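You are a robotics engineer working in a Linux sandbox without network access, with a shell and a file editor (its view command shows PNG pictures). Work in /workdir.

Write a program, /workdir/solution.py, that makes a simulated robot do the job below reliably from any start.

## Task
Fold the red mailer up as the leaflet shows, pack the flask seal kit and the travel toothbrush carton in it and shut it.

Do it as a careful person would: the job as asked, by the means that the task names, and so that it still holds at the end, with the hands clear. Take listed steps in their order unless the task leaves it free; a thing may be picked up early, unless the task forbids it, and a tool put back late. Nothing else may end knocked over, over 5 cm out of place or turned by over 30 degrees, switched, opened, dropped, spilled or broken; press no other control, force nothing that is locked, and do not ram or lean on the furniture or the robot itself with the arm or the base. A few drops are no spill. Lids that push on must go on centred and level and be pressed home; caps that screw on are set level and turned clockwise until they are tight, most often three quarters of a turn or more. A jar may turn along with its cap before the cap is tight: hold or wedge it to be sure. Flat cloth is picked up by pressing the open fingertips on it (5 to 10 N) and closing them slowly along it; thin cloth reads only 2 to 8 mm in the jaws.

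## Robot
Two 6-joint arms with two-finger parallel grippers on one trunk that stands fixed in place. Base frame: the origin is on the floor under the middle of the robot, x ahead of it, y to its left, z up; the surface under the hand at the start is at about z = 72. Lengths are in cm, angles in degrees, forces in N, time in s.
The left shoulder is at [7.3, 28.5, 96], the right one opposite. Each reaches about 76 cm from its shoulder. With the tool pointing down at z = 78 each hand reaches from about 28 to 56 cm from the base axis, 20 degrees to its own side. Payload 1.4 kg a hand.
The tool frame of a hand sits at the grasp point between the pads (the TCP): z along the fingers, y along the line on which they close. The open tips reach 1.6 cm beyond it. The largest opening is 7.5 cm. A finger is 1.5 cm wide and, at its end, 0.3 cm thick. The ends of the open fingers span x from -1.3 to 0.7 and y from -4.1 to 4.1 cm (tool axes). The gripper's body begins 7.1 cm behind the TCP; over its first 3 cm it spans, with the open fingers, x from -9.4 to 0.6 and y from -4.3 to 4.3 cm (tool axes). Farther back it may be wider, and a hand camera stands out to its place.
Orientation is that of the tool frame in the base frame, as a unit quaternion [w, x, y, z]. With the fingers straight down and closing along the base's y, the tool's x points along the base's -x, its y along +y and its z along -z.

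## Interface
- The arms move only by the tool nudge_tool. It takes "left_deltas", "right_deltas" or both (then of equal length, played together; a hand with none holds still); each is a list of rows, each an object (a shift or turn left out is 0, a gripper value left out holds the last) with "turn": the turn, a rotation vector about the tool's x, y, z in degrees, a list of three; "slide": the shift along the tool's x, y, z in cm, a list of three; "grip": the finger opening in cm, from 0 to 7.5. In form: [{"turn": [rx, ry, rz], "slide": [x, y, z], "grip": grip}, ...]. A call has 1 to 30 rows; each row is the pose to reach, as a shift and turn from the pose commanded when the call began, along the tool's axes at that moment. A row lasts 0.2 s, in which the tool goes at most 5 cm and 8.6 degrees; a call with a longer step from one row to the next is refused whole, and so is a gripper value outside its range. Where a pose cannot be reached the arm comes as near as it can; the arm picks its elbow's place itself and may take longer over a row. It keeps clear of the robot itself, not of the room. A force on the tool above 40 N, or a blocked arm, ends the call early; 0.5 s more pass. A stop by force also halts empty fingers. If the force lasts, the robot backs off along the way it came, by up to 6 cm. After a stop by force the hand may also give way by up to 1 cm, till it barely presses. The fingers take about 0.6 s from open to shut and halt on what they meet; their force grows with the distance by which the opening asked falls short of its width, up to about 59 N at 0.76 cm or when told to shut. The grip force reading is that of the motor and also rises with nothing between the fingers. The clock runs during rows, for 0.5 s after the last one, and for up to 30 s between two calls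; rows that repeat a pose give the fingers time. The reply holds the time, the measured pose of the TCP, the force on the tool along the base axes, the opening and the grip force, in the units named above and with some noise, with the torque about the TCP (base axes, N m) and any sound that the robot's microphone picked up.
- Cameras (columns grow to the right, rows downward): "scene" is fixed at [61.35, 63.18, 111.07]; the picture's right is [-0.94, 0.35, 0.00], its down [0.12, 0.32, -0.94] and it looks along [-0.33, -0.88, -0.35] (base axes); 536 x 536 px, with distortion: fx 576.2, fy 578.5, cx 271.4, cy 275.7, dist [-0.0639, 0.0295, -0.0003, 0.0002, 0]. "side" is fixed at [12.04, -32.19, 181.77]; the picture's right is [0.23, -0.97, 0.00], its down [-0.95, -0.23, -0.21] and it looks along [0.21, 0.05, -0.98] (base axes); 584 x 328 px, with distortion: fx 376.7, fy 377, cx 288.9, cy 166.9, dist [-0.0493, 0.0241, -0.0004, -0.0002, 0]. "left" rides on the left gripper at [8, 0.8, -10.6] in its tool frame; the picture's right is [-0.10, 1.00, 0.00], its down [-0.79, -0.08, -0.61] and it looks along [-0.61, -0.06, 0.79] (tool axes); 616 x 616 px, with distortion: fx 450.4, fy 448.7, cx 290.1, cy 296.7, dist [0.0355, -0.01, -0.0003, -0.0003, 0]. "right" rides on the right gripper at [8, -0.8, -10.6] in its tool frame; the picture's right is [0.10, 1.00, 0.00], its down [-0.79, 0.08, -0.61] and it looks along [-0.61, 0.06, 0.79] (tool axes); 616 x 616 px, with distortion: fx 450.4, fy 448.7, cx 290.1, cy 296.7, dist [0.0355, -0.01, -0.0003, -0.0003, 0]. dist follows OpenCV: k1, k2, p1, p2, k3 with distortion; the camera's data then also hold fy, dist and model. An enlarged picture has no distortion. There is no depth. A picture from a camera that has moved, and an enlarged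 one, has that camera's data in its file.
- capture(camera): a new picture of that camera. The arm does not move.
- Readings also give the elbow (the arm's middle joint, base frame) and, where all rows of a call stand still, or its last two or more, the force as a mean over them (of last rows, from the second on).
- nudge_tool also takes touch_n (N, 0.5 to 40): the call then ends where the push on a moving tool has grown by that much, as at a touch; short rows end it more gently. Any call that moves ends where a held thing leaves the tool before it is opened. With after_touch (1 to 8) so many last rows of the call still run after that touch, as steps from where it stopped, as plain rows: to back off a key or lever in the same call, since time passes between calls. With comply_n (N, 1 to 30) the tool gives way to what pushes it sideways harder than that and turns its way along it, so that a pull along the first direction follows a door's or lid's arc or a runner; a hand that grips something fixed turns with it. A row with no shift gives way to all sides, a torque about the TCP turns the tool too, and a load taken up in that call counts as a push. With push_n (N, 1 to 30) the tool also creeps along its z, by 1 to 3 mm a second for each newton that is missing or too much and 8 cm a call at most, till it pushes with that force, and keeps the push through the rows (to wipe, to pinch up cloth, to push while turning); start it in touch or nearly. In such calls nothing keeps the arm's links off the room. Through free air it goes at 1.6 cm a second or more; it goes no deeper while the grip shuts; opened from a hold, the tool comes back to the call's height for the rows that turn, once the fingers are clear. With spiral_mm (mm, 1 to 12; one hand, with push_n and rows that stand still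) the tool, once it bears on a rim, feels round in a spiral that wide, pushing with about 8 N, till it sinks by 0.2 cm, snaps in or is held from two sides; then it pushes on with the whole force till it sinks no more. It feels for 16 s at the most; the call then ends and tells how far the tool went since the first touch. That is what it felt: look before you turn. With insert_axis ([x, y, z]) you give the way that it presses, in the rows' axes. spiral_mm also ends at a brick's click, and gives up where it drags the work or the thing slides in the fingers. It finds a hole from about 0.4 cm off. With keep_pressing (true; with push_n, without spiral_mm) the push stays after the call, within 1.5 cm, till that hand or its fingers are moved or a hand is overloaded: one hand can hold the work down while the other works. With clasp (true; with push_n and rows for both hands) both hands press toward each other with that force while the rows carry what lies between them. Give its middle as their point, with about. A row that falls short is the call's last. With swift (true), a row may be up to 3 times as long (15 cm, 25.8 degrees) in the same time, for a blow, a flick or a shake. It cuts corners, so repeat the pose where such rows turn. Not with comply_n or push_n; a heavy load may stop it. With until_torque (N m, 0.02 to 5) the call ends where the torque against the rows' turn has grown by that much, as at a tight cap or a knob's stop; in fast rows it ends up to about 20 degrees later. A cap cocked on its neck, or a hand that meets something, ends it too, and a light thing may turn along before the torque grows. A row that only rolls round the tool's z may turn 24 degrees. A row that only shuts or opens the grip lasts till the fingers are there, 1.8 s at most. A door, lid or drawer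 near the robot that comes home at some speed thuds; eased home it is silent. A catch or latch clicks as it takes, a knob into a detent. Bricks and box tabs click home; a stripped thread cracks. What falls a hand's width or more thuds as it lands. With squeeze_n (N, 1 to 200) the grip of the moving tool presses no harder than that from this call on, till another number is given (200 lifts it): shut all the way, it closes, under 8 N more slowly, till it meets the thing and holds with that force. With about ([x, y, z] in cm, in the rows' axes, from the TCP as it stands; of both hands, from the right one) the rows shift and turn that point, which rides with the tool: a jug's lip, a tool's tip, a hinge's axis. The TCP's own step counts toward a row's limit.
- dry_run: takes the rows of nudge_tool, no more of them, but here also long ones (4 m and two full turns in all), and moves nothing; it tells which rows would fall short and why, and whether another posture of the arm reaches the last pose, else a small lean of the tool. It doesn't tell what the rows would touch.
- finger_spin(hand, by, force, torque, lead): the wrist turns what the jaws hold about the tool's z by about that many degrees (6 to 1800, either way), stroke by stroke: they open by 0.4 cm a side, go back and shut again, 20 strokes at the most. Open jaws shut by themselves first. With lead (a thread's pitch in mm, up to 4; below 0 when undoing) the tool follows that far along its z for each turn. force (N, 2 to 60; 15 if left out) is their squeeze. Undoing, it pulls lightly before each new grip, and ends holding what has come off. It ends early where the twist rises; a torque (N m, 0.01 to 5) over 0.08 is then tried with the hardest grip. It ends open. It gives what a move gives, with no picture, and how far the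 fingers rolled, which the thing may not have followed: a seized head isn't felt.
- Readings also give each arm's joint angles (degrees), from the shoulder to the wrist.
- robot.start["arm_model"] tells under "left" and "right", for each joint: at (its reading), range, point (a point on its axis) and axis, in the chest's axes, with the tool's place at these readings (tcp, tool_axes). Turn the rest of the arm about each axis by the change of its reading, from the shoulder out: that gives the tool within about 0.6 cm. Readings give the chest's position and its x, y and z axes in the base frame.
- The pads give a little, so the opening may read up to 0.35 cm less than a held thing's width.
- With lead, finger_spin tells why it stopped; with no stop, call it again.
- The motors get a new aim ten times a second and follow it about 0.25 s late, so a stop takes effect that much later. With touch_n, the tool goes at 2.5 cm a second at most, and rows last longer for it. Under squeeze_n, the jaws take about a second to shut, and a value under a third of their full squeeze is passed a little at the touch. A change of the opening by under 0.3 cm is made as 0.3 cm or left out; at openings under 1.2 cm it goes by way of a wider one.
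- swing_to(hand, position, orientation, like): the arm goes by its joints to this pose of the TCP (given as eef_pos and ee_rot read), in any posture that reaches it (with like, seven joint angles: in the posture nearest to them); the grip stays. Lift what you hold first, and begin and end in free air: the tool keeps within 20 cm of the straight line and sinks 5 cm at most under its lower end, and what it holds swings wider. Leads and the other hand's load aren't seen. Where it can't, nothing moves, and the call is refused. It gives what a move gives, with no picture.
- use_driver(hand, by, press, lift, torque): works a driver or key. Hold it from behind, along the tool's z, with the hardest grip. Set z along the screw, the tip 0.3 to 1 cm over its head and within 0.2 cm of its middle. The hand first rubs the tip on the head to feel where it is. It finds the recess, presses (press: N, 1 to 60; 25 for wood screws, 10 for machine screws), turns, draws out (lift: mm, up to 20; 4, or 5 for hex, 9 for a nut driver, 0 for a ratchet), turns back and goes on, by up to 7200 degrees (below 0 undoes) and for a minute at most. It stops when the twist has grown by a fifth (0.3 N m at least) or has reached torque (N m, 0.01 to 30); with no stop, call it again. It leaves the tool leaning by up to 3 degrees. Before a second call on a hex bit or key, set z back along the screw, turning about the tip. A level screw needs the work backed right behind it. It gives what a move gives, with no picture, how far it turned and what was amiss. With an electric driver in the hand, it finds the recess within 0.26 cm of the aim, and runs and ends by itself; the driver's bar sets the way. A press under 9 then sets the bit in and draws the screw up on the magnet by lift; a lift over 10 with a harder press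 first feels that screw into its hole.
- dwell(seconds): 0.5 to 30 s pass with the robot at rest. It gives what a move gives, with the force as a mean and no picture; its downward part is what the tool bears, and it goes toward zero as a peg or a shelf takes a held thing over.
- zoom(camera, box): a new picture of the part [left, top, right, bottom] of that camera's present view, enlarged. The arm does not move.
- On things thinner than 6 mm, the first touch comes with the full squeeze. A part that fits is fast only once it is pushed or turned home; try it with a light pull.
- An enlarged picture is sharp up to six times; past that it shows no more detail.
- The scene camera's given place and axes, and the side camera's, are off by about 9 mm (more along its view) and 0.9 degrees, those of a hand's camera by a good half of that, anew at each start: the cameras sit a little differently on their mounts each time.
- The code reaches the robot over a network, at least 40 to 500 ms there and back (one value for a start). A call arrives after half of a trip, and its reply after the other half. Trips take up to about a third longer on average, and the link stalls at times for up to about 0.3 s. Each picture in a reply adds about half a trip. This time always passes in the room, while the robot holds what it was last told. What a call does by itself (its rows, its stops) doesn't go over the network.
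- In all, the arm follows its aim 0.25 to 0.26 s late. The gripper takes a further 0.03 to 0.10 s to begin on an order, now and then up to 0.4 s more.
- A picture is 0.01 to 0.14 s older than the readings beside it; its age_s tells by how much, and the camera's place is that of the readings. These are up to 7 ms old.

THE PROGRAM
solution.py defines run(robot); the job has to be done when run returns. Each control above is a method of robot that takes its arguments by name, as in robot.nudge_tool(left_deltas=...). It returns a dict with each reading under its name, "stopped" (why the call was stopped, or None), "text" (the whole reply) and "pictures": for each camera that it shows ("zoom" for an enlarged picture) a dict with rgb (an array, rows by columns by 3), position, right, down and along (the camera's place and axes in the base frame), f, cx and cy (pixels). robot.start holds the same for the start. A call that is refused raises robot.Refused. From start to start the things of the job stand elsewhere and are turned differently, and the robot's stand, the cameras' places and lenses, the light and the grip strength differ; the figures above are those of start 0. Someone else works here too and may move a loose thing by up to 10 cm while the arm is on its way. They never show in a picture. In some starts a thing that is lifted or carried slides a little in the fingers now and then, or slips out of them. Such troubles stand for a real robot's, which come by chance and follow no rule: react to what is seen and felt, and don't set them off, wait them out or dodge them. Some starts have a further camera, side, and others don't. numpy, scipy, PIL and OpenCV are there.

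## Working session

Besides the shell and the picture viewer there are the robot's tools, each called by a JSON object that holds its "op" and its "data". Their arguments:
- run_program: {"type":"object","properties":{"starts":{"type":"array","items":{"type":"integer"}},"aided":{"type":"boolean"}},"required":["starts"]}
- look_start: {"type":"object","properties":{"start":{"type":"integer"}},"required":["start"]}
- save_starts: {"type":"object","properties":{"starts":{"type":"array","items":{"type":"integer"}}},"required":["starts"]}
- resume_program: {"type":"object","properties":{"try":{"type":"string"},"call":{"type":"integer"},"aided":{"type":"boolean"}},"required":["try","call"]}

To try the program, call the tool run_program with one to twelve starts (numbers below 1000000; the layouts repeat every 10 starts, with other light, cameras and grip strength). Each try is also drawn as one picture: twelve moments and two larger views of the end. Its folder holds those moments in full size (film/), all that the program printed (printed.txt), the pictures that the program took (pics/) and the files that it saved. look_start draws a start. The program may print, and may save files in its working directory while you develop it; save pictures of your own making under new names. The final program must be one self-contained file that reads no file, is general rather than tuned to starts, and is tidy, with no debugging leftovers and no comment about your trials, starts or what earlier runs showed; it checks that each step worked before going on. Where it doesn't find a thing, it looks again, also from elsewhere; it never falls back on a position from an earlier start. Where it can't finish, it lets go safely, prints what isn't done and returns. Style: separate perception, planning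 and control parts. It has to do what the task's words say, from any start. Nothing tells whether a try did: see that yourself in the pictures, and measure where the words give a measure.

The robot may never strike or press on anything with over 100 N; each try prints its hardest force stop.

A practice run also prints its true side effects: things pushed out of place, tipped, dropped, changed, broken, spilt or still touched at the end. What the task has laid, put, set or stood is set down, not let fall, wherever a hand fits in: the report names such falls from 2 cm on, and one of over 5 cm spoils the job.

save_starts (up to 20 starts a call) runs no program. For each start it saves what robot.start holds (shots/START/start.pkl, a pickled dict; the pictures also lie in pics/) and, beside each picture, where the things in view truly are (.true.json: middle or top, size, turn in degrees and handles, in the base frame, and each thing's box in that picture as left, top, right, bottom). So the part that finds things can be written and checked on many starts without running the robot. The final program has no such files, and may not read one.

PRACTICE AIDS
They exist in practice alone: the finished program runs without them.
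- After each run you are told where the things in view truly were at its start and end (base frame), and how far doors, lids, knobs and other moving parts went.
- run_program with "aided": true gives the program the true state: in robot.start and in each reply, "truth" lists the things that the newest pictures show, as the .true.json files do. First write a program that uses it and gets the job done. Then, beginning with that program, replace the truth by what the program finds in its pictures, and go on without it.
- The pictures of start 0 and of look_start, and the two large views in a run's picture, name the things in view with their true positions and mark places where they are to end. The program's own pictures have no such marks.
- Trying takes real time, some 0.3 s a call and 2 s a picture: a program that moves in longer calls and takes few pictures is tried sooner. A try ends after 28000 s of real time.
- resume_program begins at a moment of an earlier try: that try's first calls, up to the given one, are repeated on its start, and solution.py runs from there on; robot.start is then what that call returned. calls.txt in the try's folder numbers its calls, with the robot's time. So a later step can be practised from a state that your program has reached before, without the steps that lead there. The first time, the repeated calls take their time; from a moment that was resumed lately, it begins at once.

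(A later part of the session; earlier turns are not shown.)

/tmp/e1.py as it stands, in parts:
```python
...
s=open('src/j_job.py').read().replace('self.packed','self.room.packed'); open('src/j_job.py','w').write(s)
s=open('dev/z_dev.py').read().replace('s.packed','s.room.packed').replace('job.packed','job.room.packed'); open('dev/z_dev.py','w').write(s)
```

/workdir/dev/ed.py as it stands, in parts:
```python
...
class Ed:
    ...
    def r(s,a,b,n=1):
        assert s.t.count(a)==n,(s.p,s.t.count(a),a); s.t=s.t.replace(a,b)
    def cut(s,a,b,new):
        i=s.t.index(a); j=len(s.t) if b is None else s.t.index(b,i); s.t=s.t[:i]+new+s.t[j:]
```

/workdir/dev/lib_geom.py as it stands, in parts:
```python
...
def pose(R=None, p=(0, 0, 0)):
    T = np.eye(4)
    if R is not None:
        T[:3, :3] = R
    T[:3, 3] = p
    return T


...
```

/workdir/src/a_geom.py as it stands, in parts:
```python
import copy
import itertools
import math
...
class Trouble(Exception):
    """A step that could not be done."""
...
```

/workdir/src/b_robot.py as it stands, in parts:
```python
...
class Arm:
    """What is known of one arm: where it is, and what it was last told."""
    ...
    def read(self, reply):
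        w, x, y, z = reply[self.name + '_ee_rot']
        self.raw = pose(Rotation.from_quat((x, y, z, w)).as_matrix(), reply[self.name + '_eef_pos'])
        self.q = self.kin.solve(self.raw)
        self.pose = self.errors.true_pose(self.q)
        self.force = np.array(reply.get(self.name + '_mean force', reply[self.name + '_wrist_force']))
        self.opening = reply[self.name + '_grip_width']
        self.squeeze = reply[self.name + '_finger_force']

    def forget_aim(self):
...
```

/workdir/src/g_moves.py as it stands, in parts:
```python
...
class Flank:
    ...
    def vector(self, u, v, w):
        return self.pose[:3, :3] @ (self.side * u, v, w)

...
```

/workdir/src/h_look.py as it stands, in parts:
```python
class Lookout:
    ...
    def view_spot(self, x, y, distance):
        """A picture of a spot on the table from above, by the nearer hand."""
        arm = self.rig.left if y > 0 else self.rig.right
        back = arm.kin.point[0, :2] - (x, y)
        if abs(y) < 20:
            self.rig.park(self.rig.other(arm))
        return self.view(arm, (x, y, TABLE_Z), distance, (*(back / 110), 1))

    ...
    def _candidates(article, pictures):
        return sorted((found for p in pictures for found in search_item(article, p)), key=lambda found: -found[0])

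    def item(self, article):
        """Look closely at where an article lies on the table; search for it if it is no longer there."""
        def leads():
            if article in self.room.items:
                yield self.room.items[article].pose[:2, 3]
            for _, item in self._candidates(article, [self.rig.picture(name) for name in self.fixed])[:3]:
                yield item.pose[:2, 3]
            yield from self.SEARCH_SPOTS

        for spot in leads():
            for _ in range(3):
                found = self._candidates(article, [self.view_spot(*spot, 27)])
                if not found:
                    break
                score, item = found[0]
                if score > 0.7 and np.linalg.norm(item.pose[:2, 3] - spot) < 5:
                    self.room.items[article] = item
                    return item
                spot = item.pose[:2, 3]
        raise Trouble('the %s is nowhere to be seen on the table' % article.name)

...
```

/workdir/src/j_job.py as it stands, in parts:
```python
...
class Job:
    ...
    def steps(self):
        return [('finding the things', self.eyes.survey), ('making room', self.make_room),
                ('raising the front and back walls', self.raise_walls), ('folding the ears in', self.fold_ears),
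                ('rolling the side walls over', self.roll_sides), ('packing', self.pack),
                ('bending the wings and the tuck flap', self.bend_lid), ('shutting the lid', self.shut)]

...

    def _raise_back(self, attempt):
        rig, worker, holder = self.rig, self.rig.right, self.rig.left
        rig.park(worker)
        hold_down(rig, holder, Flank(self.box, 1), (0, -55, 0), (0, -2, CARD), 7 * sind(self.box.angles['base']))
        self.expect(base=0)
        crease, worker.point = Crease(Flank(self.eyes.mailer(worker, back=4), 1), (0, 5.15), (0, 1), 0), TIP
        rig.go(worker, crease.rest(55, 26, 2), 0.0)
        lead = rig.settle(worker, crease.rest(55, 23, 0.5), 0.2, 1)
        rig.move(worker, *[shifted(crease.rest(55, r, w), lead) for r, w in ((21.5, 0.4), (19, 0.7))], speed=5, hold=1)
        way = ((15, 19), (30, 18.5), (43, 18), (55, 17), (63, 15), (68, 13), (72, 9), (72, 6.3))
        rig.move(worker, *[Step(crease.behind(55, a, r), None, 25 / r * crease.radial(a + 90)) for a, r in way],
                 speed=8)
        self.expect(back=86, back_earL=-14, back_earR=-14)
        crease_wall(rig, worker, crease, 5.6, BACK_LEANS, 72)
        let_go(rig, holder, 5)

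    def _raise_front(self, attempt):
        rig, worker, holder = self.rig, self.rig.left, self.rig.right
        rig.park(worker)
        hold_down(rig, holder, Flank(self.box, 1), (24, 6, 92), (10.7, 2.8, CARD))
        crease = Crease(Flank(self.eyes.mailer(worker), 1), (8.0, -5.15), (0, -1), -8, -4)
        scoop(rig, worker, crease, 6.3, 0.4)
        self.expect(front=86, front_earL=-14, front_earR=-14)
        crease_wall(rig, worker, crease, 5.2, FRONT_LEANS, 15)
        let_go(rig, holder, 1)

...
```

```bash
cd /workdir; cat src/d_see.py
```

```text
# ===========================================================================
# Perception
# ===========================================================================

def sample(image, pixels):
    """Values of an image at pixels of any shape; zero outside it."""
    flat = np.asarray(pixels, np.float32).reshape(-1, 2)
    padded = np.concatenate([flat, np.zeros((-len(flat) % 1024 + 1024, 2), np.float32)]).reshape(-1, 1024, 2)
    values = cv2.remap(np.asarray(image, np.float32), padded, None, cv2.INTER_LINEAR)
    return values.ravel()[:len(flat)].reshape(np.shape(pixels)[:-1])


def grown(mask, radius):
    return cv2.distanceTransform(np.uint8(~mask), cv2.DIST_L2, 5) <= max(radius, 1)


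def closed(mask, radius):
    return ~grown(~grown(mask, radius), radius)


def opened(mask, radius):
    return ~closed(~mask, radius)


class Picture:
    """A picture, sorted by colour; `pose` maps its camera's axes (right, down, along) into the base frame.

    `hues` mark only what is surely an article's colour; `tints` also take in what it looks like in the shade.
    """

    def __init__(self, data, arms, camera):
        self.pose = self.given = camera_pose(data)
        self.arm = next((arm for arm in arms if arm.name == camera), None)
        if self.arm:
            self.q = self.arm.kin.solve(self.pose @ inv(self.arm.mount))
            self.locate()
        self.f = np.array([data['f'], data.get('fy', data['f'])], float)
        self.c = np.array([data['cx'], data['cy']], float)
        self.dist = np.zeros(5) if data.get('dist') is None else np.asarray(data['dist'], float)
        self.shape = data['rgb'].shape[:2]
        self.hidden = self._behind(arms)
        self._sort(cv2.GaussianBlur(data['rgb'].astype(np.float32), (0, 0), 0.9))

    def locate(self):
        """Place a hand's camera by what is known of its arm."""
        self.pose = self.given = self.arm.camera(self.arm.errors.true_pose(self.q))

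    def _behind(self, arms):
        """Where the robot's own arms stand in the way."""
        mask = np.zeros(self.shape, np.uint8)
        for arm in arms:
            centres = arm.balls(arm.pose, arm.opening)
            margin = 0.3 if arm is self.arm else 1.5
            for pixel, depth, radius in zip(self.project(centres), self.depth(centres), BALL_RADII):
                if depth > radius + 2 and np.abs(pixel - self.c).max() < 1.1 * self.f[0]:
                    size = (radius + margin) * self.f[0] / depth
                    cv2.circle(mask, tuple(pixel.astype(int).tolist()), int(size), 1, -1)
        return mask > 0

    def _sort(self, rgb):
        level = rgb.min(2)
        plain = (level > 0.62 * rgb.max(2)) & ~self.hidden
        bright = plain & (level >= np.percentile(level[plain], 50)) if plain.any() else ~plain
        r, g, b = np.moveaxis(rgb / np.maximum(np.median(rgb[bright], 0), 60), 2, 0)
        least, most = np.minimum(np.minimum(r, g), b), np.maximum(np.maximum(r, g), b)
        self.tints = {'green': (g > 1.06 * r) & (b > r) & (b < 1.25 * g) & (g < 0.42) & ~self.hidden,
                      'purple': (b > 1.25 * g + 0.01) & (r > 1.05 * g) & (b > r) & ~self.hidden}
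        if self.arm:
            black = opened((most < 0.5) & (most < 1.22 * least + 0.03), 4)
            self.hidden |= grown(black & grown(self.hidden, 60), 5)
        self.redness, self.paleness = r - 0.55 * (g + b), (g + b + 0.05) / (2 * r + 0.1)
        self.red = (r > 1.65 * np.maximum(g, b) + 0.02) & ~self.hidden
        self.solid_red = opened(self.red, 1)
        self.light = (least > 0.5) & (least > 0.65 * most) & ~self.hidden
        self.hues = {'green': (g > 1.2 * r + 0.02) & (b < 1.25 * g) & (b > 1.1 * r) & (g < 0.65) & ~self.hidden,
                     'purple': (b > 1.5 * g + 0.03) & (r > 1.15 * g) & (b > 1.15 * r) & ~self.hidden}

    def depth(self, points):
        return (points - self.pose[:3, 3]) @ self.pose[:3, 2]

    def scale(self, point):
        """Pixels to the centimetre at a point."""
        return self.f[0] / max(np.linalg.norm(point - self.pose[:3, 3]), 10.0)

    def project(self, points):
        Q = (points - self.pose[:3, 3]) @ self.pose[:3, :3]
        x, y = np.moveaxis(Q[..., :2] / np.maximum(Q[..., 2:], 0.5), -1, 0)
        k1, k2, p1, p2, k3 = self.dist
        r2 = np.minimum(x * x + y * y, 1.5)
        radial = 1 + r2 * (k1 + r2 * (k2 + r2 * k3))
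        return np.stack([x * radial + 2 * p1 * x * y + p2 * (r2 + 2 * x * x),
                         y * radial + 2 * p2 * x * y + p1 * (r2 + 2 * y * y)], -1) * self.f + self.c

    def on_level(self, pixels, z):
        """Where the rays through the pixels meet a level plane."""
        K = np.array([[self.f[0], 0, self.c[0]], [0, self.f[1], self.c[1]], [0, 0, 1]])
        xy = cv2.undistortPoints(np.asarray(pixels, float).reshape(-1, 1, 2), K, self.dist).reshape(-1, 2)
        rays = np.column_stack([xy, np.ones(len(xy))]) @ self.pose[:3, :3].T
        return self.pose[:3, 3] + rays * (z - self.pose[2, 3]) / np.minimum(rays[:, 2:], -1e-3)

    def paint(self, polygons):
        mask = np.zeros(self.shape, np.uint8)
        for points in polygons:
            cv2.fillPoly(mask, [np.clip(16 * self.project(points), -1e5, 1e5).astype(np.int32)], 1, shift=4)
        return mask > 0


def best_overlap(points, views, middle, reach, steps):
    """The [x, y, yaw] near `middle` at which a thing's points fall on the most evidence, and their mean evidence.

    `views` pairs pictures with images that are positive where the thing shows and negative where it does not.
    """
    xs, ys, yaws = [m + s * np.arange(-math.ceil(r / s), math.ceil(r / s) + 1) for m, r, s in zip(middle, reach, steps)]
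    places = np.array([(x, y, TABLE_Z) for x in xs for y in ys])
    scores = np.array([sum(sample(evidence, picture.project(points @ rot(UP, yaw).T + places[:, None])).mean(1)
                           for picture, evidence in views) for yaw in yaws])
    turn, place = np.unravel_index(scores.argmax(), scores.shape)
    return (*places[place, :2], yaws[turn]), scores.max()


def _rim(name, step=0.4):
    """Points all round a panel, the outward direction at each, and whether the card ends there."""
    outline, points, outward = np.array(PANELS[name][3]), [], []
    for a, b in zip(outline, np.roll(outline, -1, 0)):
        count = max(1, int(np.linalg.norm(b - a) / step))
        points += [(*(a + (i + 0.5) / count * (b - a)), 0) for i in range(count)]
        outward += [np.cross(unit((*(b - a), 0)), UP) * np.sign(cv2.contourArea(np.float32(outline), True))] * count
    cut = [all(cv2.pointPolygonTest(np.float32(panel[3]), tuple((p + 0.1 * n)[:2]), False) < 0
               for panel in PANELS.values()) for p, n in zip(points, outward)]
    return np.array(points), np.array(outward), np.array(cut)


def _speckle(outline, step=2.0):
    """Points spread evenly over an outline's inside."""
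    grid = itertools.product(np.arange(-23, 24, step), np.arange(-10.6, 28, step))
    inside = [(u, v, CARD) for u, v in grid if cv2.pointPolygonTest(np.float32(outline), (u, v), False) > 0]
    return np.reshape(inside, (-1, 3))


RIMS = {name: _rim(name) for name in PANELS}
RIM_PANELS = np.concatenate([[name] * len(RIMS[name][0]) for name in PANELS])
RIM_IS_CUT = np.concatenate([RIMS[name][2] for name in PANELS])
SPECKLES = {name: _speckle(panel[3]) for name, panel in PANELS.items()}


def facing(box, picture):
    """Each panel's frame, moved to that face of the card which the camera sees."""
    eye = picture.pose[:3, 3]
    return {name: shifted(F, CARD * F[:3, 2] * ((eye - F[:3, 3]) @ F[:3, 2] > CARD / 2))
            for name, F in box.frames().items()}


def silhouette(box, picture):
    return picture.paint([apply(F, np.insert(PANELS[name][3], 2, 0, 1)) for name, F in facing(box, picture).items()])


def search_mailer(box, pictures, reach, steps):
    """The mailer, bent as it is, at the place within reach where it covers the most red."""
    points = np.concatenate([apply(F, SPECKLES[name]) for name, F in panel_frames(box.angles).items()])
    views = [(p, cv2.blur(p.red - 1.0 * p.light, (5, 5))) for p in pictures]
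    place, score = best_overlap(points, views, (box.x, box.y, box.yaw), reach, steps)
    return box.at(*place), score


def misfit(box, picture):
    """The areas (cm2) where the mailer should show and does not, and where red shows close beside it."""
    model, scale = silhouette(box, picture), picture.scale(box.pose[:3, 3])
    _, labels = cv2.connectedComponents(np.uint8(picture.solid_red))
    stray = np.isin(labels, labels[model & (labels > 0)]) & ~model & grown(model, 3 * scale)
    lettering = grown(opened(np.any(list(picture.tints.values()), 0), 2), 0.8 * scale)
    return [opened(wrong, 0.3 * scale).sum() / scale ** 2 for wrong in (model & picture.light & ~lettering, stray)]


def in_view(box, points, eye):
    """Which points of the card no other panel covers."""
    seen = np.ones(len(points), bool)
    for name, F in box.frames().items():
        P, E = apply(inv(F), points) - CARD / 2 * UP, apply(inv(F), eye) - CARD / 2 * UP
        through = P + (P[:, 2] / (P[:, 2] - E[2] + 1e-9))[:, None] * (E - P)
        normals, offsets = HULLS[name]
        seen &= ~((P[:, 2] * np.sign(E[2]) < -0.05) & ((through[:, :2] @ normals.T - offsets).max(1) < 0.2))
    return seen


def edge_on(box, names, eyes):
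    """Whether any of the named panels turns only its edge to all these eyes."""
    return any(np.abs(unit(eyes - apply(F, RIMS[name][0].mean(0))) @ F[:3, 2]).max() < 0.2
               for name, F in box.frames().items() if name in names)


Edges = namedtuple('Edges', 'points panels distances slopes')


def _probe(picture, frames, lift):
    """The panels' rims, their outward directions, their pixels, and the normals to them in the picture."""
    points = np.concatenate([apply(F, RIMS[name][0] + lift * UP) for name, F in frames.items()])
    outward = np.concatenate([RIMS[name][1] @ F[:3, :3].T for name, F in frames.items()])
    along = np.concatenate([np.cross(RIMS[name][1], UP) @ F[:3, :3].T for name, F in frames.items()])
    pixels = picture.project(points)
    return points, outward, pixels, unit(picture.project(points + 0.05 * along) - pixels + 1e-9)[:, ::-1] * (1, -1)


def _nearest_peaks(picture, points, pixels, normals, keep, reach, response):
    """Search across the kept points for the nearest peak of a response; NaN where there is none."""
    around = pixels[:, None] + np.array([-4, 0, 4])[:, None] * normals[:, None]
    keep = keep & (picture.depth(points) > 8) & (sample(~picture.hidden, around) > 0.99).all(1)
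    points, pixels, normals = points[keep], pixels[keep], normals[keep]
    offsets = np.arange(-reach - 1, reach + 2)

    def read(image, across, along=0):
        return sample(image, pixels[:, None] + (offsets + across)[:, None] * normals[:, None]
                      + along * normals[:, None, ::-1] * (1, -1))

    strength, valid = response(read)
    before, peak, after = strength[:, :-2], strength[:, 1:-1], strength[:, 2:]
    good = (peak >= before) & (peak > after) & valid[:, 1:-1]
    places = offsets[1:-1] + 0.5 * (before - after) / np.minimum(before - 2 * peak + after, -1e-9)
    nearest = np.where(good, np.abs(places), np.inf).argmin(1)
    distances = np.where(good, places, np.nan)[np.arange(len(points)), nearest]
    slopes = [((picture.project(points + 0.01 * e) - pixels) * normals).sum(1) / 0.01 for e in np.eye(3)]
    return Edges(points, RIM_PANELS[keep], distances, np.transpose(slopes))


def match_edges(box, picture, reach):
    """Points of the mailer's edges, how many pixels from each the edge shows, and how that changes as they move.

    Against the room an edge shows where red ends; against the mailer itself, as the pale line of its cut face.
    """
    def red_ends(read):
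        drop = read(picture.redness, -1) - read(picture.redness, 1)
        return drop, ((drop > 0.035) & (read(picture.red, -3) > 0.5) & (read(picture.red, 3) < 0.5)
                      & (read(picture.hidden, 3) < 0.01))

    def pale_line(read):
        middle, left, right = (np.mean([read(picture.paleness, across, along) for along in (-3, -1, 1, 3)], 0)
                               for across in (0, -4, 4))
        return middle, (middle > np.maximum(left, right) + 0.05) & (np.maximum(left, right) < 0.66)

    model, scale, eye = silhouette(box, picture), picture.scale(box.pose[:3, 3]), picture.pose[:3, 3]
    points, _, pixels, normals = _probe(picture, facing(box, picture), 0)
    beside = np.array([2.0, 0.45 * scale + 2])[:, None, None]
    ahead, behind = (sample(model, pixels + s * beside * normals) > 0.5 for s in (1, -1))
    normals[ahead[0]] *= -1
    bounding = ahead[0] & ~behind.any(0) | behind[0] & ~ahead.any(0)
    outer = _nearest_peaks(picture, points, pixels, normals, bounding, reach, red_ends)
    points, outward, pixels, normals = _probe(picture, box.frames(), CARD / 2)
    showing = (RIM_IS_CUT & ahead.all(0) & behind.all(0) & ((unit(eye - points) * outward).sum(1) > 0.45)
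               & (points[:, 2] > TABLE_Z + 1) & in_view(box, points, eye))
    inner = _nearest_peaks(picture, points, pixels, normals, showing, reach, pale_line)
    return Edges(*map(np.concatenate, zip(outer, inner)))


Verdict = namedtuple('Verdict', 'cost share sound')


def judge(box, pictures):
    """How badly the mailer explains the pictures, the share of its edges that show, and if that will do."""
    bare, stray = np.sum([misfit(box, picture) for picture in pictures], 0)
    matched = np.concatenate([np.abs(match_edges(box, picture, 3).distances) < 2.5 for picture in pictures])
    share = matched.sum() / (len(matched) + 10)
    return Verdict(bare + stray + 0.1 * (~matched).sum() - 0.2 * matched.sum(), share, bare < 6 and share > 0.62)


def fit_mailer(expected, pictures, spreads, shake=(0.06, 0.12), reaches=(24, 16, 10, 6, 4, 3)):
    """Fit the mailer's edges to the pictures.

    `spreads` tells how far its place, its yaw and its creases may be from what is expected, `shake` the same of
    the cameras, which are moved too. Returns the mailer and the covariance of the unknowns, the cameras' last.
    """
    creases = [name for name in spreads if name in PANELS]
    own = 3 + len(creases)
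    prior = np.diag(1 / np.square([spreads['place']] * 2 + [spreads['yaw']] + [spreads[name] for name in creases]
                                  + list(np.repeat(shake, 3)) * len(pictures)))
    x, box = np.zeros(len(prior)), expected
    for picture in pictures:
        picture.pose = picture.given
    for reach in reaches:
        frames, rows, distances = box.frames(), [], []
        for i, picture in enumerate(pictures):
            edges = match_edges(box, picture, reach)
            points, panels, d, slopes = (column[np.isfinite(edges.distances)] for column in edges)
            J = np.zeros((len(d), len(x)))
            J[:, :2], J[:, 2] = slopes[:, :2], np.radians(np.cross(points - box.pose[:3, 3], slopes)[:, 2])
            for j, name in enumerate(creases):
                _, point, axis, _ = PANELS[name]
                levers = np.cross(points - apply(frames[name], (*point, CARD / 2)), slopes)
                J[:, 3 + j] = np.radians(levers @ frames[name][:3, :2] @ axis) * np.isin(panels, CARRIED[name])
            J[:, own + 6 * i:own + 6 * i + 6] = -np.hstack(
                [slopes, np.radians(np.cross(points - picture.pose[:3, 3], slopes))])
            rows.append(J)
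            distances.append(d)
        J, distances, step = np.concatenate(rows), np.concatenate(distances), np.zeros(len(x))
        for _ in range(6):
            weights = 0.25 / (max(0.7, reach / 6) ** 2 + (distances - J @ step) ** 2)
            H = J.T @ (J * weights[:, None]) + prior
            step = np.linalg.solve(H, J.T @ (weights * distances) - prior @ x)
        x += step
        box = expected.at(expected.x + x[0], expected.y + x[1], expected.yaw + x[2]).bent(
            **{name: min(expected.angles[name] + change, 92 if name == 'lid' else 150)
               for name, change in zip(creases, x[3:])})
        for picture, change in zip(pictures, x[own:].reshape(-1, 6)):
            picture.pose = pose(from_rotvec(change[3:]) @ picture.given[:3, :3], picture.given[:3, 3] + change[:3])
    return box, np.linalg.inv(H)


def variants(box, name):
    """The ways in which a crease may have been left: a side wall's three curl together, a low lid has its flap in."""
    if name == 'lid':
        return [box.bent(lid=angle, flap=177 - angle if angle > 56 else flap)
                for angle in range(-17, 92, 6) for flap in {box.angles['flap'], 68}]
    if not name.startswith('inner'):
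        return [box.bent(**{name: angle}) for angle in range(-18, 121, 6)]
    states = [(90, 180)] + list(itertools.product(range(6, 67, 12), range(0, 121, 30)))
    return [box.bent(**{'outer' + name[-1]: angle, 'top' + name[-1]: curl / 2, name: curl / 2})
            for angle, curl in states]


def track_mailer(expected, pictures, doubts):
    """The mailer in the pictures, and the verdict on it; `doubts` are the spreads of creases that may be far off."""
    spreads = dict({name: 2.5 if abs(a) > 12 else 1.0 for name, a in expected.angles.items()}, place=1.5, yaw=4.0)
    spreads.update(dict({'base': 0.3}, **doubts))

    def better(best, start):
        box, _ = fit_mailer(start, pictures, spreads, reaches=(24, 16, 10, 6, 4, 3) if best is None else (10, 6, 4, 3))
        verdict = judge(box, pictures)
        return (box, verdict) if best is None or verdict.cost < best[1].cost - 1.5 else best

    best = better(None, expected)
    if not best[1].sound:
        best = better(best, search_mailer(expected, pictures, (12, 12, 30), (1.0, 1.0, 4))[0])
    for name in [name for name in doubts if name in PANELS and doubts[name] > 7] * 2:
        box = best[0]
        other = min(variants(box, name), key=lambda other: judge(other, pictures).cost)
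        if max(abs(other.angles[crease] - box.angles[crease]) for crease in PANELS) > 5:
            best = better(best, other)
    return best


def search_item(article, picture, level=TABLE_Z):
    """The places in a picture where the article may be lying at that level, each with its fit (up to 1)."""
    length, width, height = article.size
    left, found = opened(picture.hues[article.hue], 1), []
    while left.any() and len(found) < 3:
        _, labels, stats, centroids = cv2.connectedComponentsWithStats(np.uint8(left))
        label = 1 + stats[1:, cv2.CC_STAT_AREA].argmax()
        scale = picture.scale(picture.on_level(centroids[label], level + height)[0])
        patch = left & grown(labels == label, 0.5 * length * scale)
        left = left & ~patch
        spot = picture.on_level(np.argwhere(patch).mean(0)[::-1], level + height)[0]
        if patch.sum() < 2 * scale ** 2 or not (15 < spot[0] < 75 and abs(spot[1]) < 70):
            found.append((0.0, None))
            continue
        ground = picture.light | picture.red
        body = closed(~ground & ~picture.hidden, 0.5 * scale) & grown(patch, 2.2 * scale)
        views = [(picture, cv2.blur(body - 1.0 * (ground & ~body), (3, 3)))]
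        options = []
        for size, doubt in (((length, width, height), 0.0), ((length, height, width), 0.06)):
            points = size * np.array(list(itertools.product(np.linspace(-0.49, 0.49, 21),
                                                            np.linspace(-0.48, 0.48, 11), (0, 1))))
            points += (level - TABLE_Z) * UP
            place, _ = best_overlap(points[::3], views, (*spot[:2], 0), (4, 4, 90), (0.7, 0.7, 12))
            place, score = best_overlap(points, views, place, (0.75, 0.75, 8), (0.15, 0.15, 2))
            item = Item(pose(rot(UP, place[2]), (*place[:2], level + size[2] / 2)), np.array(size))
            covered = (picture.paint([outline_of(item, picture)]) & body).sum() / max(body.sum(), 1)
            options.append((min(score, covered) - doubt, item))
        found.append(max(options, key=lambda option: option[0]))
    return [(score, item) for score, item in found if score > 0.25]


def outline_of(item, picture):
    """Those corners of an item that bound it in a picture."""
    corners = apply(item.pose, np.array(list(itertools.product((-0.5, 0.5), repeat=3))) * item.size)
    return corners[cv2.convexHull(np.float32(picture.project(corners)), returnPoints=False).ravel()]


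def tinted_area(article, picture, item):
    """How much of the article's colour (cm2) shows within the outline of an item."""
    tinted = opened(picture.tints[article.hue], 2) & picture.paint([outline_of(item, picture)])
    return tinted.sum() / picture.scale(item.pose[:3, 3]) ** 2


def lies_as_seen(article, item, picture):
    """Whether the article's colour shows where the item is, and not on the table round it."""
    tight, wide = (tinted_area(article, picture, Item(item.pose, item.size + (more, more, 0))) for more in (1.2, 8))
    return tight > max(6, 0.96 * wide)


Sighting = namedtuple('Sighting', 'arm q camera weight')


def sight_blank(picture, box, rough):
    """Where a hand's camera stood, in the frame of the flat blank that it shows; None if that is not clear."""
    picture.locate()
    if rough:
        box, _ = search_mailer(box, [picture], (10, 10, 12), (1.25, 1.25, 4))
    box, covariance = fit_mailer(box, [picture], {'place': 1e-3, 'yaw': 1e-3}, (2.0, 4.0),
                                 (40, 30) * rough + (22, 16, 10, 6, 4, 3, 3))
    covariance = covariance[3:, 3:]
    if np.diag(covariance)[:3].max() > 0.4 ** 2 or judge(box, [picture]).share < 0.85:
        return None
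    turn = np.kron(np.eye(2), box.pose[:3, :3])
    covariance = turn.T @ covariance @ turn + np.diag(np.repeat([0.04, 0.08], 3) ** 2)
    return Sighting(picture.arm, picture.q, inv(box.pose) @ picture.pose, np.linalg.inv(np.linalg.cholesky(covariance)))


def calibrate(arms, sightings, box):
    """The errors of each arm and the blank's place that explain the sightings, and how badly each is explained."""
    count = len(Errors.SPREAD)

    def unpack(x):
        return ({arm: Errors(arm.kin, x[3 + count * i:3 + count * (i + 1)]) for i, arm in enumerate(arms)},
                box.at(*(x[:3] + (box.x, box.y, box.yaw))))

    def misses(x):
        errors, blank = unpack(x)
        result = []
        for arm in arms:
            own = [s for s in sightings if s.arm is arm]
            if own:
                q, seen = np.array([s.q for s in own]), np.array([s.camera for s in own])
                C = inv(blank.pose) @ errors[arm].true_pose(q) @ arm.mount @ errors[arm].mount
                d = np.hstack([C[:, :3, 3] - seen[:, :3, 3], rotvec(C[:, :3, :3] @ inv(seen)[:, :3, :3])])
                result += [s.weight @ row for s, row in zip(own, d)]
        return np.array(result)

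    spread = np.r_[20, 20, 40, np.tile(Errors.SPREAD, len(arms))]
    x = least_squares(lambda x: np.r_[misses(x).ravel(), x / spread], np.zeros(len(spread)), x_scale=spread,
                      loss='soft_l1', f_scale=2.5, max_nfev=40).x
    return (*unpack(x), np.sqrt(np.mean(misses(x) ** 2, 1)))
```

```bash
cd /workdir; cat dev/ed.py; cat dev/z_dev.py; cat dev/sm; sed -n 1,200p dev/mock3.py | head -60
```

```text
import sys
class Ed:
    def __init__(s,name): s.p=[f for f in __import__('glob').glob('/workdir/src/*.py')+['/workdir/dev/z_dev.py'] if f.split('/')[-1].startswith(name)][0]; s.t=open(s.p).read()
    def __enter__(s): return s
    def __exit__(s,e,*a):
        if e is None: open(s.p,'w').write(s.t)
    def r(s,a,b,n=1):
        assert s.t.count(a)==n,(s.p,s.t.count(a),a); s.t=s.t.replace(a,b)
    def cut(s,a,b,new):
        i=s.t.index(a); j=len(s.t) if b is None else s.t.index(b,i); s.t=s.t[:i]+new+s.t[j:]


# ---- development harness: logs truth beside the estimates, and saves what each look had
import pickle, time, traceback, sys
def log(*a):
    s = ' '.join(str(np.round(x, 2).tolist()) if isinstance(x, (np.ndarray, float, tuple)) else str(x) for x in a)
    for name in ['verbose.txt'] + ['log.txt'] * (DEV.get('verbose') or not s.startswith('      ')):
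        with open(name, 'a') as f: f.write(s + '\n')
NAMES = {'front wall':'front','back wall':'back','lid':'lid','tuck flap':'flap'}
for _s,_l in (('left','L'),('right','R')):
    for _a,_b in (('front ear','front_ear'),('back ear','back_ear'),('outer wall','outer'),('wall top','top'),('inner wall','inner'),('lid wing','wing')): NAMES[_s+' '+_a]=_b+_l
def short(n): return n.replace('front_ear','fe').replace('back_ear','be').replace('outer','o').replace('inner','i').replace('top','t').replace('wing','w')
def where(): return ' '.join('%s:%d' % (f.name, f.lineno) for f in traceback.extract_tb(sys.exc_info()[2])[-4:])
def caller(): return next((f.name for f in traceback.extract_stack()[::-1] if f.name.startswith('_') and f.name not in ('_track_mailer', '_send', '_anchor', '_run_code', '_run_module_as_main', '_mailer_view')), '')
DEV = dict(verbose=False, n=0, base=0, truth={}, fresh={}, looks=[], gauge=np.eye(4), t=0)
Rig0, Lookout0 = Rig, Lookout
class DevRig(Rig):
    def call(s, control, **kw):
        DEV['n'] += 1
        r = Rig0.call(s, control, **kw); DEV['t'] = r.get('t', DEV['t'])
        if control in ('capture', 'zoom'):
            fresh = {t['name']: t for t in r.get('truth') or []}; DEV['truth'].update(fresh); DEV['last'] = fresh
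        for l in r['text'].split('\n'):
            if l and not l.startswith(('t:','left_','right_','chest','taken','head pan')) and 'joints allow' not in l and 'times; it has' not in l and 'stops so far' not in l and not l.startswith('stopped in'): log('>>', DEV['n'], caller(), l[:200])
        if r.get('stopped'): log('stopped', r['stopped'][:200])
        return r
    def picture(s, camera):
        p = Rig0.picture(s, camera); p.truth = DEV['last']
        p.record = dict(camera=camera, n=DEV['n'], truth=p.truth, arms=[(a.name, a.errors.values, a.pose, a.opening) for a in s.arms])
        return p
    def play(s, paths, *args, **kw):
        Rig0.play(s, paths, *args, **kw)
        g = arms_gap(*[a.balls(a.aim, a.opening) for a in s.arms])
        if g < 0.9: log('   !! arms gap', float(g), caller())
        if s.room.mailer is not None and 'go' not in [f.name for f in traceback.extract_stack()[-4:]]:
            B = s.room.mailer.pose
            for a in paths: log('     ', DEV['n'], a.name[0], 'at', np.round(apply(inv(B) @ a.pose, a.point), 1), 'aim', np.round(apply(inv(B) @ a.aim, a.point), 1), 'F', np.round(a.force @ B[:3, :3]).astype(int), 'o', a.opening)
            if SPY and DEV.get('verbose') and 'settle' not in [f.name for f in traceback.extract_stack()[-4:]]:
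                seen = {}
                for c in SPY.split(): s.call('capture', camera=c); seen.update(DEV['last'])
                P, ang, tilt = true_state(seen); old = DEV.setdefault('spied', {})
                new = {k: a for k, a in ang.items() if abs(a - old.get(k, 0)) > 1.6}; old.update(new); D = inv(B) @ P if P is not None else np.eye(4)
                log('          true', '(%.1f %.1f %.0f)' % (D[0, 3], D[1, 3], bearing(D[0, 0], D[1, 0])), 'tilt%d' % tilt if tilt else '', ' '.join('%s=%.0f' % (short(k), a) for k, a in sorted(new.items())), packed_state(seen))
def packed_state(seen):
    t = seen.get('red mailer'); s = ''
    for a in (KIT, CARTON):
        i = seen.get(a.name)
        if i and t:
            c = apply(inv(on_table(*t['centre'][:2], t['yaw'])), i['centre'])
            if abs(c[0]) < 12 and abs(c[1]) < 8: s += ' %s(%.1f %.1f %.1f %d%s)' % (a.hue[0], *c, wrap(2 * (i['yaw'] - t['yaw'])) / 2, ' tilt%d' % i['tilt'] if i.get('tilt') else '')
    return s
def true_state(seen):
    ang = {NAMES.get(n[11:], n): t['now'] for n, t in seen.items() if 'now' in t and n.startswith('red mailer')}
    t = seen.get('red mailer')
    return (None if t is None else DEV['gauge'] @ on_table(*t['centre'][:2], t['yaw'])), ang, (t or {}).get('tilt')
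_pick_up = pick_up
def pick_up(rig, arm, item, grasp, lead):
    held = _pick_up(rig, arm, item, grasp, lead); DEV['held'] = (item, held); in_hand_log(rig, arm, 'lifted'); return held
def in_hand_log(rig, arm, tag):
    item, held = DEV['held']; p = rig.picture(arm.name); t = p.truth.get((KIT if item.size[0] < 9 else CARTON).name)
    DEV.setdefault('hands', []).append(dict(p.record, item=tuple(item), held=held, gauge=DEV['gauge'])); pickle.dump(DEV['hands'], open('hands.pkl', 'wb'))
    if t: log('   in hand', tag, DEV['n'], np.round(apply(inv(arm.pose @ inv(held)), apply(DEV['gauge'], t['centre'])), 1), 'tilt', t.get('tilt'), 'o', arm.opening)
    else: log('   in hand', tag, 'unseen', arm.opening)
_settle = Rig0.settle
def settle(s, arm, *a):
    r = _settle(s, arm, *a)
    if arm.load is not NO_LOAD: in_hand_log(s, arm, 'over')
    return r
DevRig.settle = settle
class DevLookout(Lookout):
    def survey(s):
        Lookout0.survey(s)
        t = DEV['truth'].get('red mailer'); b = s.room.mailer
        if t: DEV['gauge'] = b.pose @ inv(on_table(*t['centre'][:2], t['yaw'])); log('blank', DEV['cal'], b.x, b.y, b.yaw, 'true', t['centre'], t['yaw'])
        pass
    def item(s, article):
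        it = Lookout0.item(s, article); t = DEV['truth'].get(article.name)
        if t: log('#%d' % DEV['n'], article.hue, it.pose[:2, 3], 'err', it.pose[:2, 3] - apply(DEV['gauge'], t['centre'])[:2], '%.0f' % (wrap(2 * (bearing(*it.pose[:2, 0]) - t['yaw'] - bearing(*DEV['gauge'][:2, 0]))) / 2), it.size)
        return it
    def still_there(s, arm, article):
        r = Lookout0.still_there(s, arm, article)
        if not r: log('   NOT still there', DEV['n'])
        return r
    def shows_inside(s, article):
        r = Lookout0.shows_inside(s, article); log('   inside', article.hue, r, DEV['n'], packed_state(DEV['last'])); return r
Rig, Lookout = DevRig, DevLookout
_track_mailer = track_mailer
def track_mailer(e, pictures, doubts):
    box, v = _track_mailer(e, pictures, doubts)
    seen = {}
    for p in pictures: seen.update(p.truth)
    P, ang, tilt = true_state(seen); txt = ''
    if P is not None:
        D = inv(P) @ box.pose; txt = 'err(%.1f %.1f %.0f)%s' % (D[0, 3], D[1, 3], bearing(D[0, 0], D[1, 0]), ' tilt%d' % tilt if tilt else '')
    show = [k for k in PANELS if k in ang and (k in doubts or abs(box.angles[k] - ang[k]) > 3.5)]
    log('#%d' % DEV['n'], caller(), 'box %.1f %.1f %.0f' % (box.x, box.y, box.yaw), txt, '' if v.sound else 'BAD', ' '.join('%s=%.0f/%.0f' % (short(k), box.angles[k], ang[k]) for k in show if k in doubts or k[:3] not in ('top', 'inn') or abs(box.angles[k] - ang[k]) > 11), packed_state(seen))
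    DEV['looks'].append(dict(pictures=[p.record for p in pictures], expected=(e.x, e.y, e.yaw, e.angles), doubts=doubts, gauge=DEV['gauge'], got=(box.x, box.y, box.yaw, box.angles), caller=caller()))
    pickle.dump(DEV['looks'], open('looks.pkl', 'wb'))
    return box, v
_calibrate = calibrate
def calibrate(arms, sightings, box):
    r = _calibrate(arms, sightings, box); DEV.setdefault('cal', []).append((len(sightings), round(float(r[2].max()), 1))); return r
class DevJob(Job):
    def until(s, done, action, tries=3, **doubts):
        def logged(attempt):
            name = getattr(action, 'func', action).__name__; s.save()
            log('==', name, [getattr(a, 'hue', getattr(a, 'place', a)) for a in getattr(action, 'args', ())], attempt, 'call', DEV['n'], 't', DEV['t'])
            DEV['verbose'] = bool(name in VERBOSE)
            DEV['actions'] = DEV.get('actions', 0) + 1
            if DEV['actions'] > ACTIONS: raise StopIteration
            try: action(attempt)
            except Trouble as e: log('TROUBLE', e, where()); raise
            finally: DEV['verbose'] = False
        Job.until(s, done, logged, tries, **doubts)
    def save(s):
        b = s.box
        DEV.setdefault('states', {})[DEV['n']] = dict(box=(b.x, b.y, b.yaw, b.angles), items={k.hue: tuple(v) for k, v in s.room.items.items()}, table_x=s.room.table_x, packed=list(s.room.packed.values()), errors=[a.errors.values for a in s.rig.arms], gauge=DEV['gauge'])
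        pickle.dump(DEV['states'], open('states.pkl', 'wb'))
def run(robot):
    first = 0
    if RESUME:
        def time_of(folder, call):
            return next(float(l.split()[1]) for l in open('/workdir/runs/%s/calls.txt' % folder) if l.split()[0] == str(call))
        folder, call, first = RESUME if isinstance(RESUME, tuple) else min(RESUME, key=lambda r: abs(time_of(*r[:2]) - robot.start['t']))
        log('resumed', folder, call, robot.start['t'])
        import glob
        st = pickle.load(open(glob.glob('/workdir/runs/%s/**/start.pkl' % folder, recursive=True)[0], 'rb'))
        states = pickle.load(open(glob.glob('/workdir/runs/%s/**/states.pkl' % folder, recursive=True)[0], 'rb'))
        S = states[min(k for k in states if k >= call)]
        now = robot.start; robot.start = st
    job = DevJob(robot)
    pickle.dump({k: v for k, v in robot.start.items()}, open('start.pkl', 'wb'))
    if RESUME:
        DEV['n'] = call; DEV['gauge'] = S['gauge']; job.room.mailer = Mailer(*S['box']); job.room.table_x = S['table_x']; job.room.packed = {a: 1.8 for a, _ in zip((KIT, CARTON), S['packed'])}
        job.room.items = {a: Item(*S['items'][a.hue]) for a in (KIT, CARTON) if a.hue in S['items']}
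        for a, v in zip(job.rig.arms, S['errors']): a.errors = Errors(a.kin, v); a.read(now); a.forget_aim()
    for name, step in job.steps()[first:LAST]:
        try: step()
        except StopIteration: break
        except Exception as e:
            log('FAILED', name, e, where()); back_off(job.rig); return
    job.save(); log('DONE call', DEV['n'], 't', DEV['t'])
#!/bin/bash
# dev/sm RUN : troubles of every start of a run
for d in /workdir/runs/$(printf %03d $1)_start*; do echo "--- ${d##*_}: $(grep -E 'DONE|FAILED' $d/log.txt | cut -c1-150)"; grep -E "TROUBLE|BAD|False|NOT|!!|stopped|thud|out of reach" $d/log.txt | grep -v "row . (.* hand): the held thing left" | cut -c1-${2:-190} | head -8; done
# kinematic dry run with perfect eyes: python3 dev/mock3.py seed...
import sys,glob,pickle,time,traceback,collections,os
os.environ['OMP_NUM_THREADS']=os.environ['OPENBLAS_NUM_THREADS']='1'
exec(compile(''.join(open(f).read() for f in sorted(glob.glob('/workdir/src/[a-j]_*.py'))),'solution.py','exec'))
LAY=[((34.9,-13.3,-64),(46.3,14.6,47),(29.6,-39,44)),((44.7,-8.7,-168),(47.6,17.2,-114),(41.7,-53.1,-21)),((45.7,-7.1,-82),(49.7,29.4,-55),(35.4,-37.1,-119)),((45.6,-2,-33),(36.4,27.3,81),(45,-31.4,48)),((45.6,6.1,-102),(56.2,40.2,0),(52.6,-21.5,20)),((37.6,-3.2,-121),(39,17.9,44),(36.4,-32.4,-157)),((44.7,-3.1,180),(55.3,23.2,89),(39.6,-40.7,108)),((45.8,-12.2,-125),(41.7,11.8,-44),(46.1,-41.4,-32)),((35.9,4.6,-110),(39,37,34),(41.1,-35.6,34)),((48.8,11.6,-146),(43,41.6,-86),(32.1,-31.7,136))]
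def caller(): return next((f.name for f in traceback.extract_stack()[::-1] if f.name in vars(Job)),'survey')+('/go' if 'go' in [f.name for f in traceback.extract_stack()] else '')
class Robot:
    class Refused(Exception): pass
    def __init__(s,n): s.start=pickle.load(open(f'/workdir/shots/{n}/start.pkl','rb'))
    def __getattr__(s,k): return lambda **kw: dict(text='',stopped=None)
Rig0,Job0=Rig,Job
class Rig(Rig0):
    width=0
    def picture(s,c): return None
    def _send(s,rows,options):
        Rig0._send(s,rows,options); sq=options.get('squeeze_n')
        if sq: s.width={12:W.get('width'),20:0.95,200:0}.get(sq,0.27); s.clicks+=sq==20
        C={a:a.balls(a.pose,a.opening) for a in s.arms}; who=caller()
        for a,steps in rows.items():
            T=np.array([t.pose for t in steps]); a.pose=a.aim; a.q=a.errors.readings(a.aim)
            if any(t.grip is not None for t in steps): a.opening=max(a.grip,s.width if sq else 0)
            if a.margin(T).min()<0: print('  q',who,np.round(a.errors.readings(T)[a.margin(T).argmin()]),np.round(a.errors.offset))
            C[a]=a.balls(T,a.opening); G=s.room.gaps(C[a])
            for k,v in (('margin',a.margin(T).min()),('table',(G['table']-BALL_RADII)[:,BALL_DEPTH<0].min()),('zone',min((G[k]-BALL_RADII).min() for k in KEEP_OUT))): S[k,who]=min(S.get((k,who),99),v)
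        S['arms',who]=min(S.get(('arms',who),99),arms_gap(*C.values()).min())
W={}; S={}
def track_mailer(e,pictures,doubts):
    k=0.25 if 'blank' not in W else 1
    b=e.at(e.x+rng.normal(0,.3),e.y+rng.normal(0,.35),e.yaw+rng.normal(0,.8)).bent(**{n:e.angles[n]+rng.normal(0,1.5) for n in doubts if n!='base'})
    return b,Verdict(0,1,True)
def search_mailer(*a): return Mailer(*W['lay'][0]),1
def lies_as_seen(*a): return True
def tinted_area(*a): return 9
def outline_of(*a): return None
def cands(article,pictures):
    W['width']=article.size[1]; it=job.room.items.get(article)
    if it is None: x,y,yaw=W['lay'][1+(article is CARTON)]; it=Item(shifted(on_table(x+rng.normal(0,1),y+rng.normal(0,1),yaw),.9*UP),np.array(article.size))
    return [(1,it)]
Lookout._candidates=staticmethod(cands)
def cal(s,p):
    for a in s.rig.arms: a.recalibrate(Errors(a.kin,0.8*rng.normal(size=24)*Errors.SPREAD+np.r_[np.zeros(15),0.4,0.2,np.zeros(7)]))
    return True
Lookout._calibrate=cal
class Job(Job0):
    def until(s,done,action,tries=3,**d):
        def f(i):
            try: action(i)
            except Trouble as e: print(seed,'TROUBLE',getattr(action,'func',action).__name__,e,[x.name for x in traceback.extract_tb(sys.exc_info()[2])][-4:-1],flush=True); raise
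        Job0.until(s,done,f,tries,**d)
Job.__dict__
def caller(): 
    st=[f.name for f in traceback.extract_stack()]
    return next((n for n in st[::-1] if n in vars(Job0)),'survey')+('/go' if 'go' in st else '')
for seed in map(int,sys.argv[1:]):
    rng=np.random.default_rng(seed); W['lay']=LAY[seed%10]; t0=time.time(); job=Job(Robot(seed%20))
    for name,step in job.steps():
        try: step()
        except Trouble as e: print(seed,'FAILED',name,e,[x.name for x in traceback.extract_tb(sys.exc_info()[2])][-5:-1]); break
    print(seed,'%.0fs'%(time.time()-t0),end='; ',flush=True)
print()
```

```bash
cd /workdir; cat > /tmp/e.py <<'EOF'
exec(open('dev/ed.py').read())
with Ed('a_') as e:
    e.r('import copy\n', '''"""Folds the red mailer as its leaflet shows, packs the two articles in it and shuts it.

The parts, in order: models of the robot and the mailer, perception, planning, control, and the job's steps.
"""
import copy
''')
with Ed('b_') as e:
    e.r("        self.squeeze = reply[self.name + '_finger_force']\n", '')
with Ed('j_') as e:
    e.r('def _raise_back(self, attempt)', 'def _raise_back(self, _)')
    e.r('def _raise_front(self, attempt)', 'def _raise_front(self, _)')
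with Ed('h_') as e:
    e.cut("        for spot in leads():\n", "        raise Trouble('the %s is nowhere", '''        for spot in leads():
            with suppress(Trouble):
                self.room.items[article] = self._home_in(article, spot)
                return self.room.items[article]
''')
    e.r('''    def item(self, article):
''', '''    def _home_in(self, article, spot):
        """Follow what shows of an article near a spot until the camera is right over it."""
        for _ in range(3):
            found = self._candidates(article, [self.view_spot(*spot, 27)])
            if not found:
                break
            score, item = found[0]
            if score > 0.7 and np.linalg.norm(item.pose[:2, 3] - spot) < 5:
                return item
            spot = item.pose[:2, 3]
        raise Trouble('the %s is not there' % article.name)

    def item(self, article):
''')
EOF
python3 /tmp/e.py; cat src/[a-j]_*.py > /tmp/all.py; python3 - <<'EOF'
import ast,collections
src=open('/tmp/all.py').read(); t=ast.parse(src)
names=collections.Counter(); attrs=collections.Counter()
for n in ast.walk(t):
    if isinstance(n,ast.Name) and isinstance(n.ctx,ast.Load): names[n.id]+=1
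    if isinstance(n,ast.Attribute) and isinstance(n.ctx,ast.Load): attrs[n.attr]+=1
for n in ast.walk(t):
    if isinstance(n,(ast.FunctionDef,ast.ClassDef)) and not names[n.name] and not attrs[n.name] and not n.name.startswith('__'): print('unused def',n.name)
    if isinstance(n,ast.Attribute) and isinstance(n.ctx,ast.Store) and not attrs[n.attr]: print('unused attr',n.attr)
    if isinstance(n,ast.Name) and isinstance(n.ctx,ast.Store) and not names[n.id] and not attrs[n.id] and n.id!='_': print('unused name',n.id,n.lineno)
    if isinstance(n,(ast.Import,ast.ImportFrom)):
        for a in n.names:
            if not names[a.asname or a.name]: print('unused import',a.name)
    if isinstance(n,ast.FunctionDef):
        used={m.id for m in ast.walk(n) if isinstance(m,ast.Name) and isinstance(m.ctx,ast.Load)}
        for a in n.args.args:
            if a.arg not in used and a.arg not in('_','self'): print('unused arg',n.name,a.arg)
        for m in ast.walk(n):
            if isinstance(m,ast.Name) and isinstance(m.ctx,ast.Store) and m.id not in used and m.id!='_': print('unused local',n.name,m.id)
print(max(map(len,src.split('\n'))))
EOF
(python3 dev/mock3.py 0 1 2 3 4 13 23 > /tmp/m1.txt 2>&1 &  python3 dev/mock3.py 5 6 7 8 9 33 19 > /tmp/m2.txt 2>&1; wait); cat /tmp/m1.txt /tmp/m2.txt
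```

```text
unused def run
unused attr force
unused attr along
120
0 54s; 1 51s; 2 48s; 3 43s; 4 39s;   q _bend_flap [ 36.  46. 140. -94.  88. -87.] [ 1.  0.  1.  0. -1.  1.]
13 43s; 23 41s; 
margin _bend_flap:-6.0 _close:1.3 _close/go:3.2 look/go:3.2 _turn/go:3.6
table _carry:-0.7 _lift_side:0.4
zone _fold_ear/go:-1.7 _fold_ear:-1.6 _turn/go:0.4
arms _press_home:0.6 _press_home/go:1.2 _bend_flap:1.5
5 57s; 6 51s; 7 47s; 8 41s; 9 40s; 33 43s; 19 38s; 
margin _turn/go:3.7 _carry/go:3.9
table _carry:-0.7 _lift_side:0.4
zone _fold_ear/go:-1.9 _fold_ear:-1.9
arms _press_home:0.8 _press_home/go:1.4 _bend_flap:1.6
```

```bash
cd /workdir; cat > /tmp/e.py <<'EOF'
exec(open('dev/ed.py').read())
with Ed('b_') as e:
    e.r("        self.force = np.array(reply.get(self.name + '_mean force', reply[self.name + '_wrist_force']))\n", '')
with Ed('g_') as e:
    e.r("        self.along = flank.vector(abs(out[1]), abs(out[0]), 0)\n", '')
with Ed('z_') as e:
    e.r("Rig0, Lookout0 = Rig, Lookout\n", """Rig0, Lookout0 = Rig, Lookout
_read = Arm.read
def read(s, reply):
    _read(s, reply); s.force = np.array(reply.get(s.name + '_mean force', reply[s.name + '_wrist_force']))
Arm.read = read
""")
EOF
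python3 /tmp/e.py; grep -n "\.along\|\.force" src/*.py; python3 dev/mock3.py 4 && dev/mk "LAST=9"
```

```text
4 41s; 
margin 
table _carry:-0.7 _lift_side:0.4
zone _fold_ear:-0.3 _fold_ear/go:-0.3
arms _press_home:2.0
```

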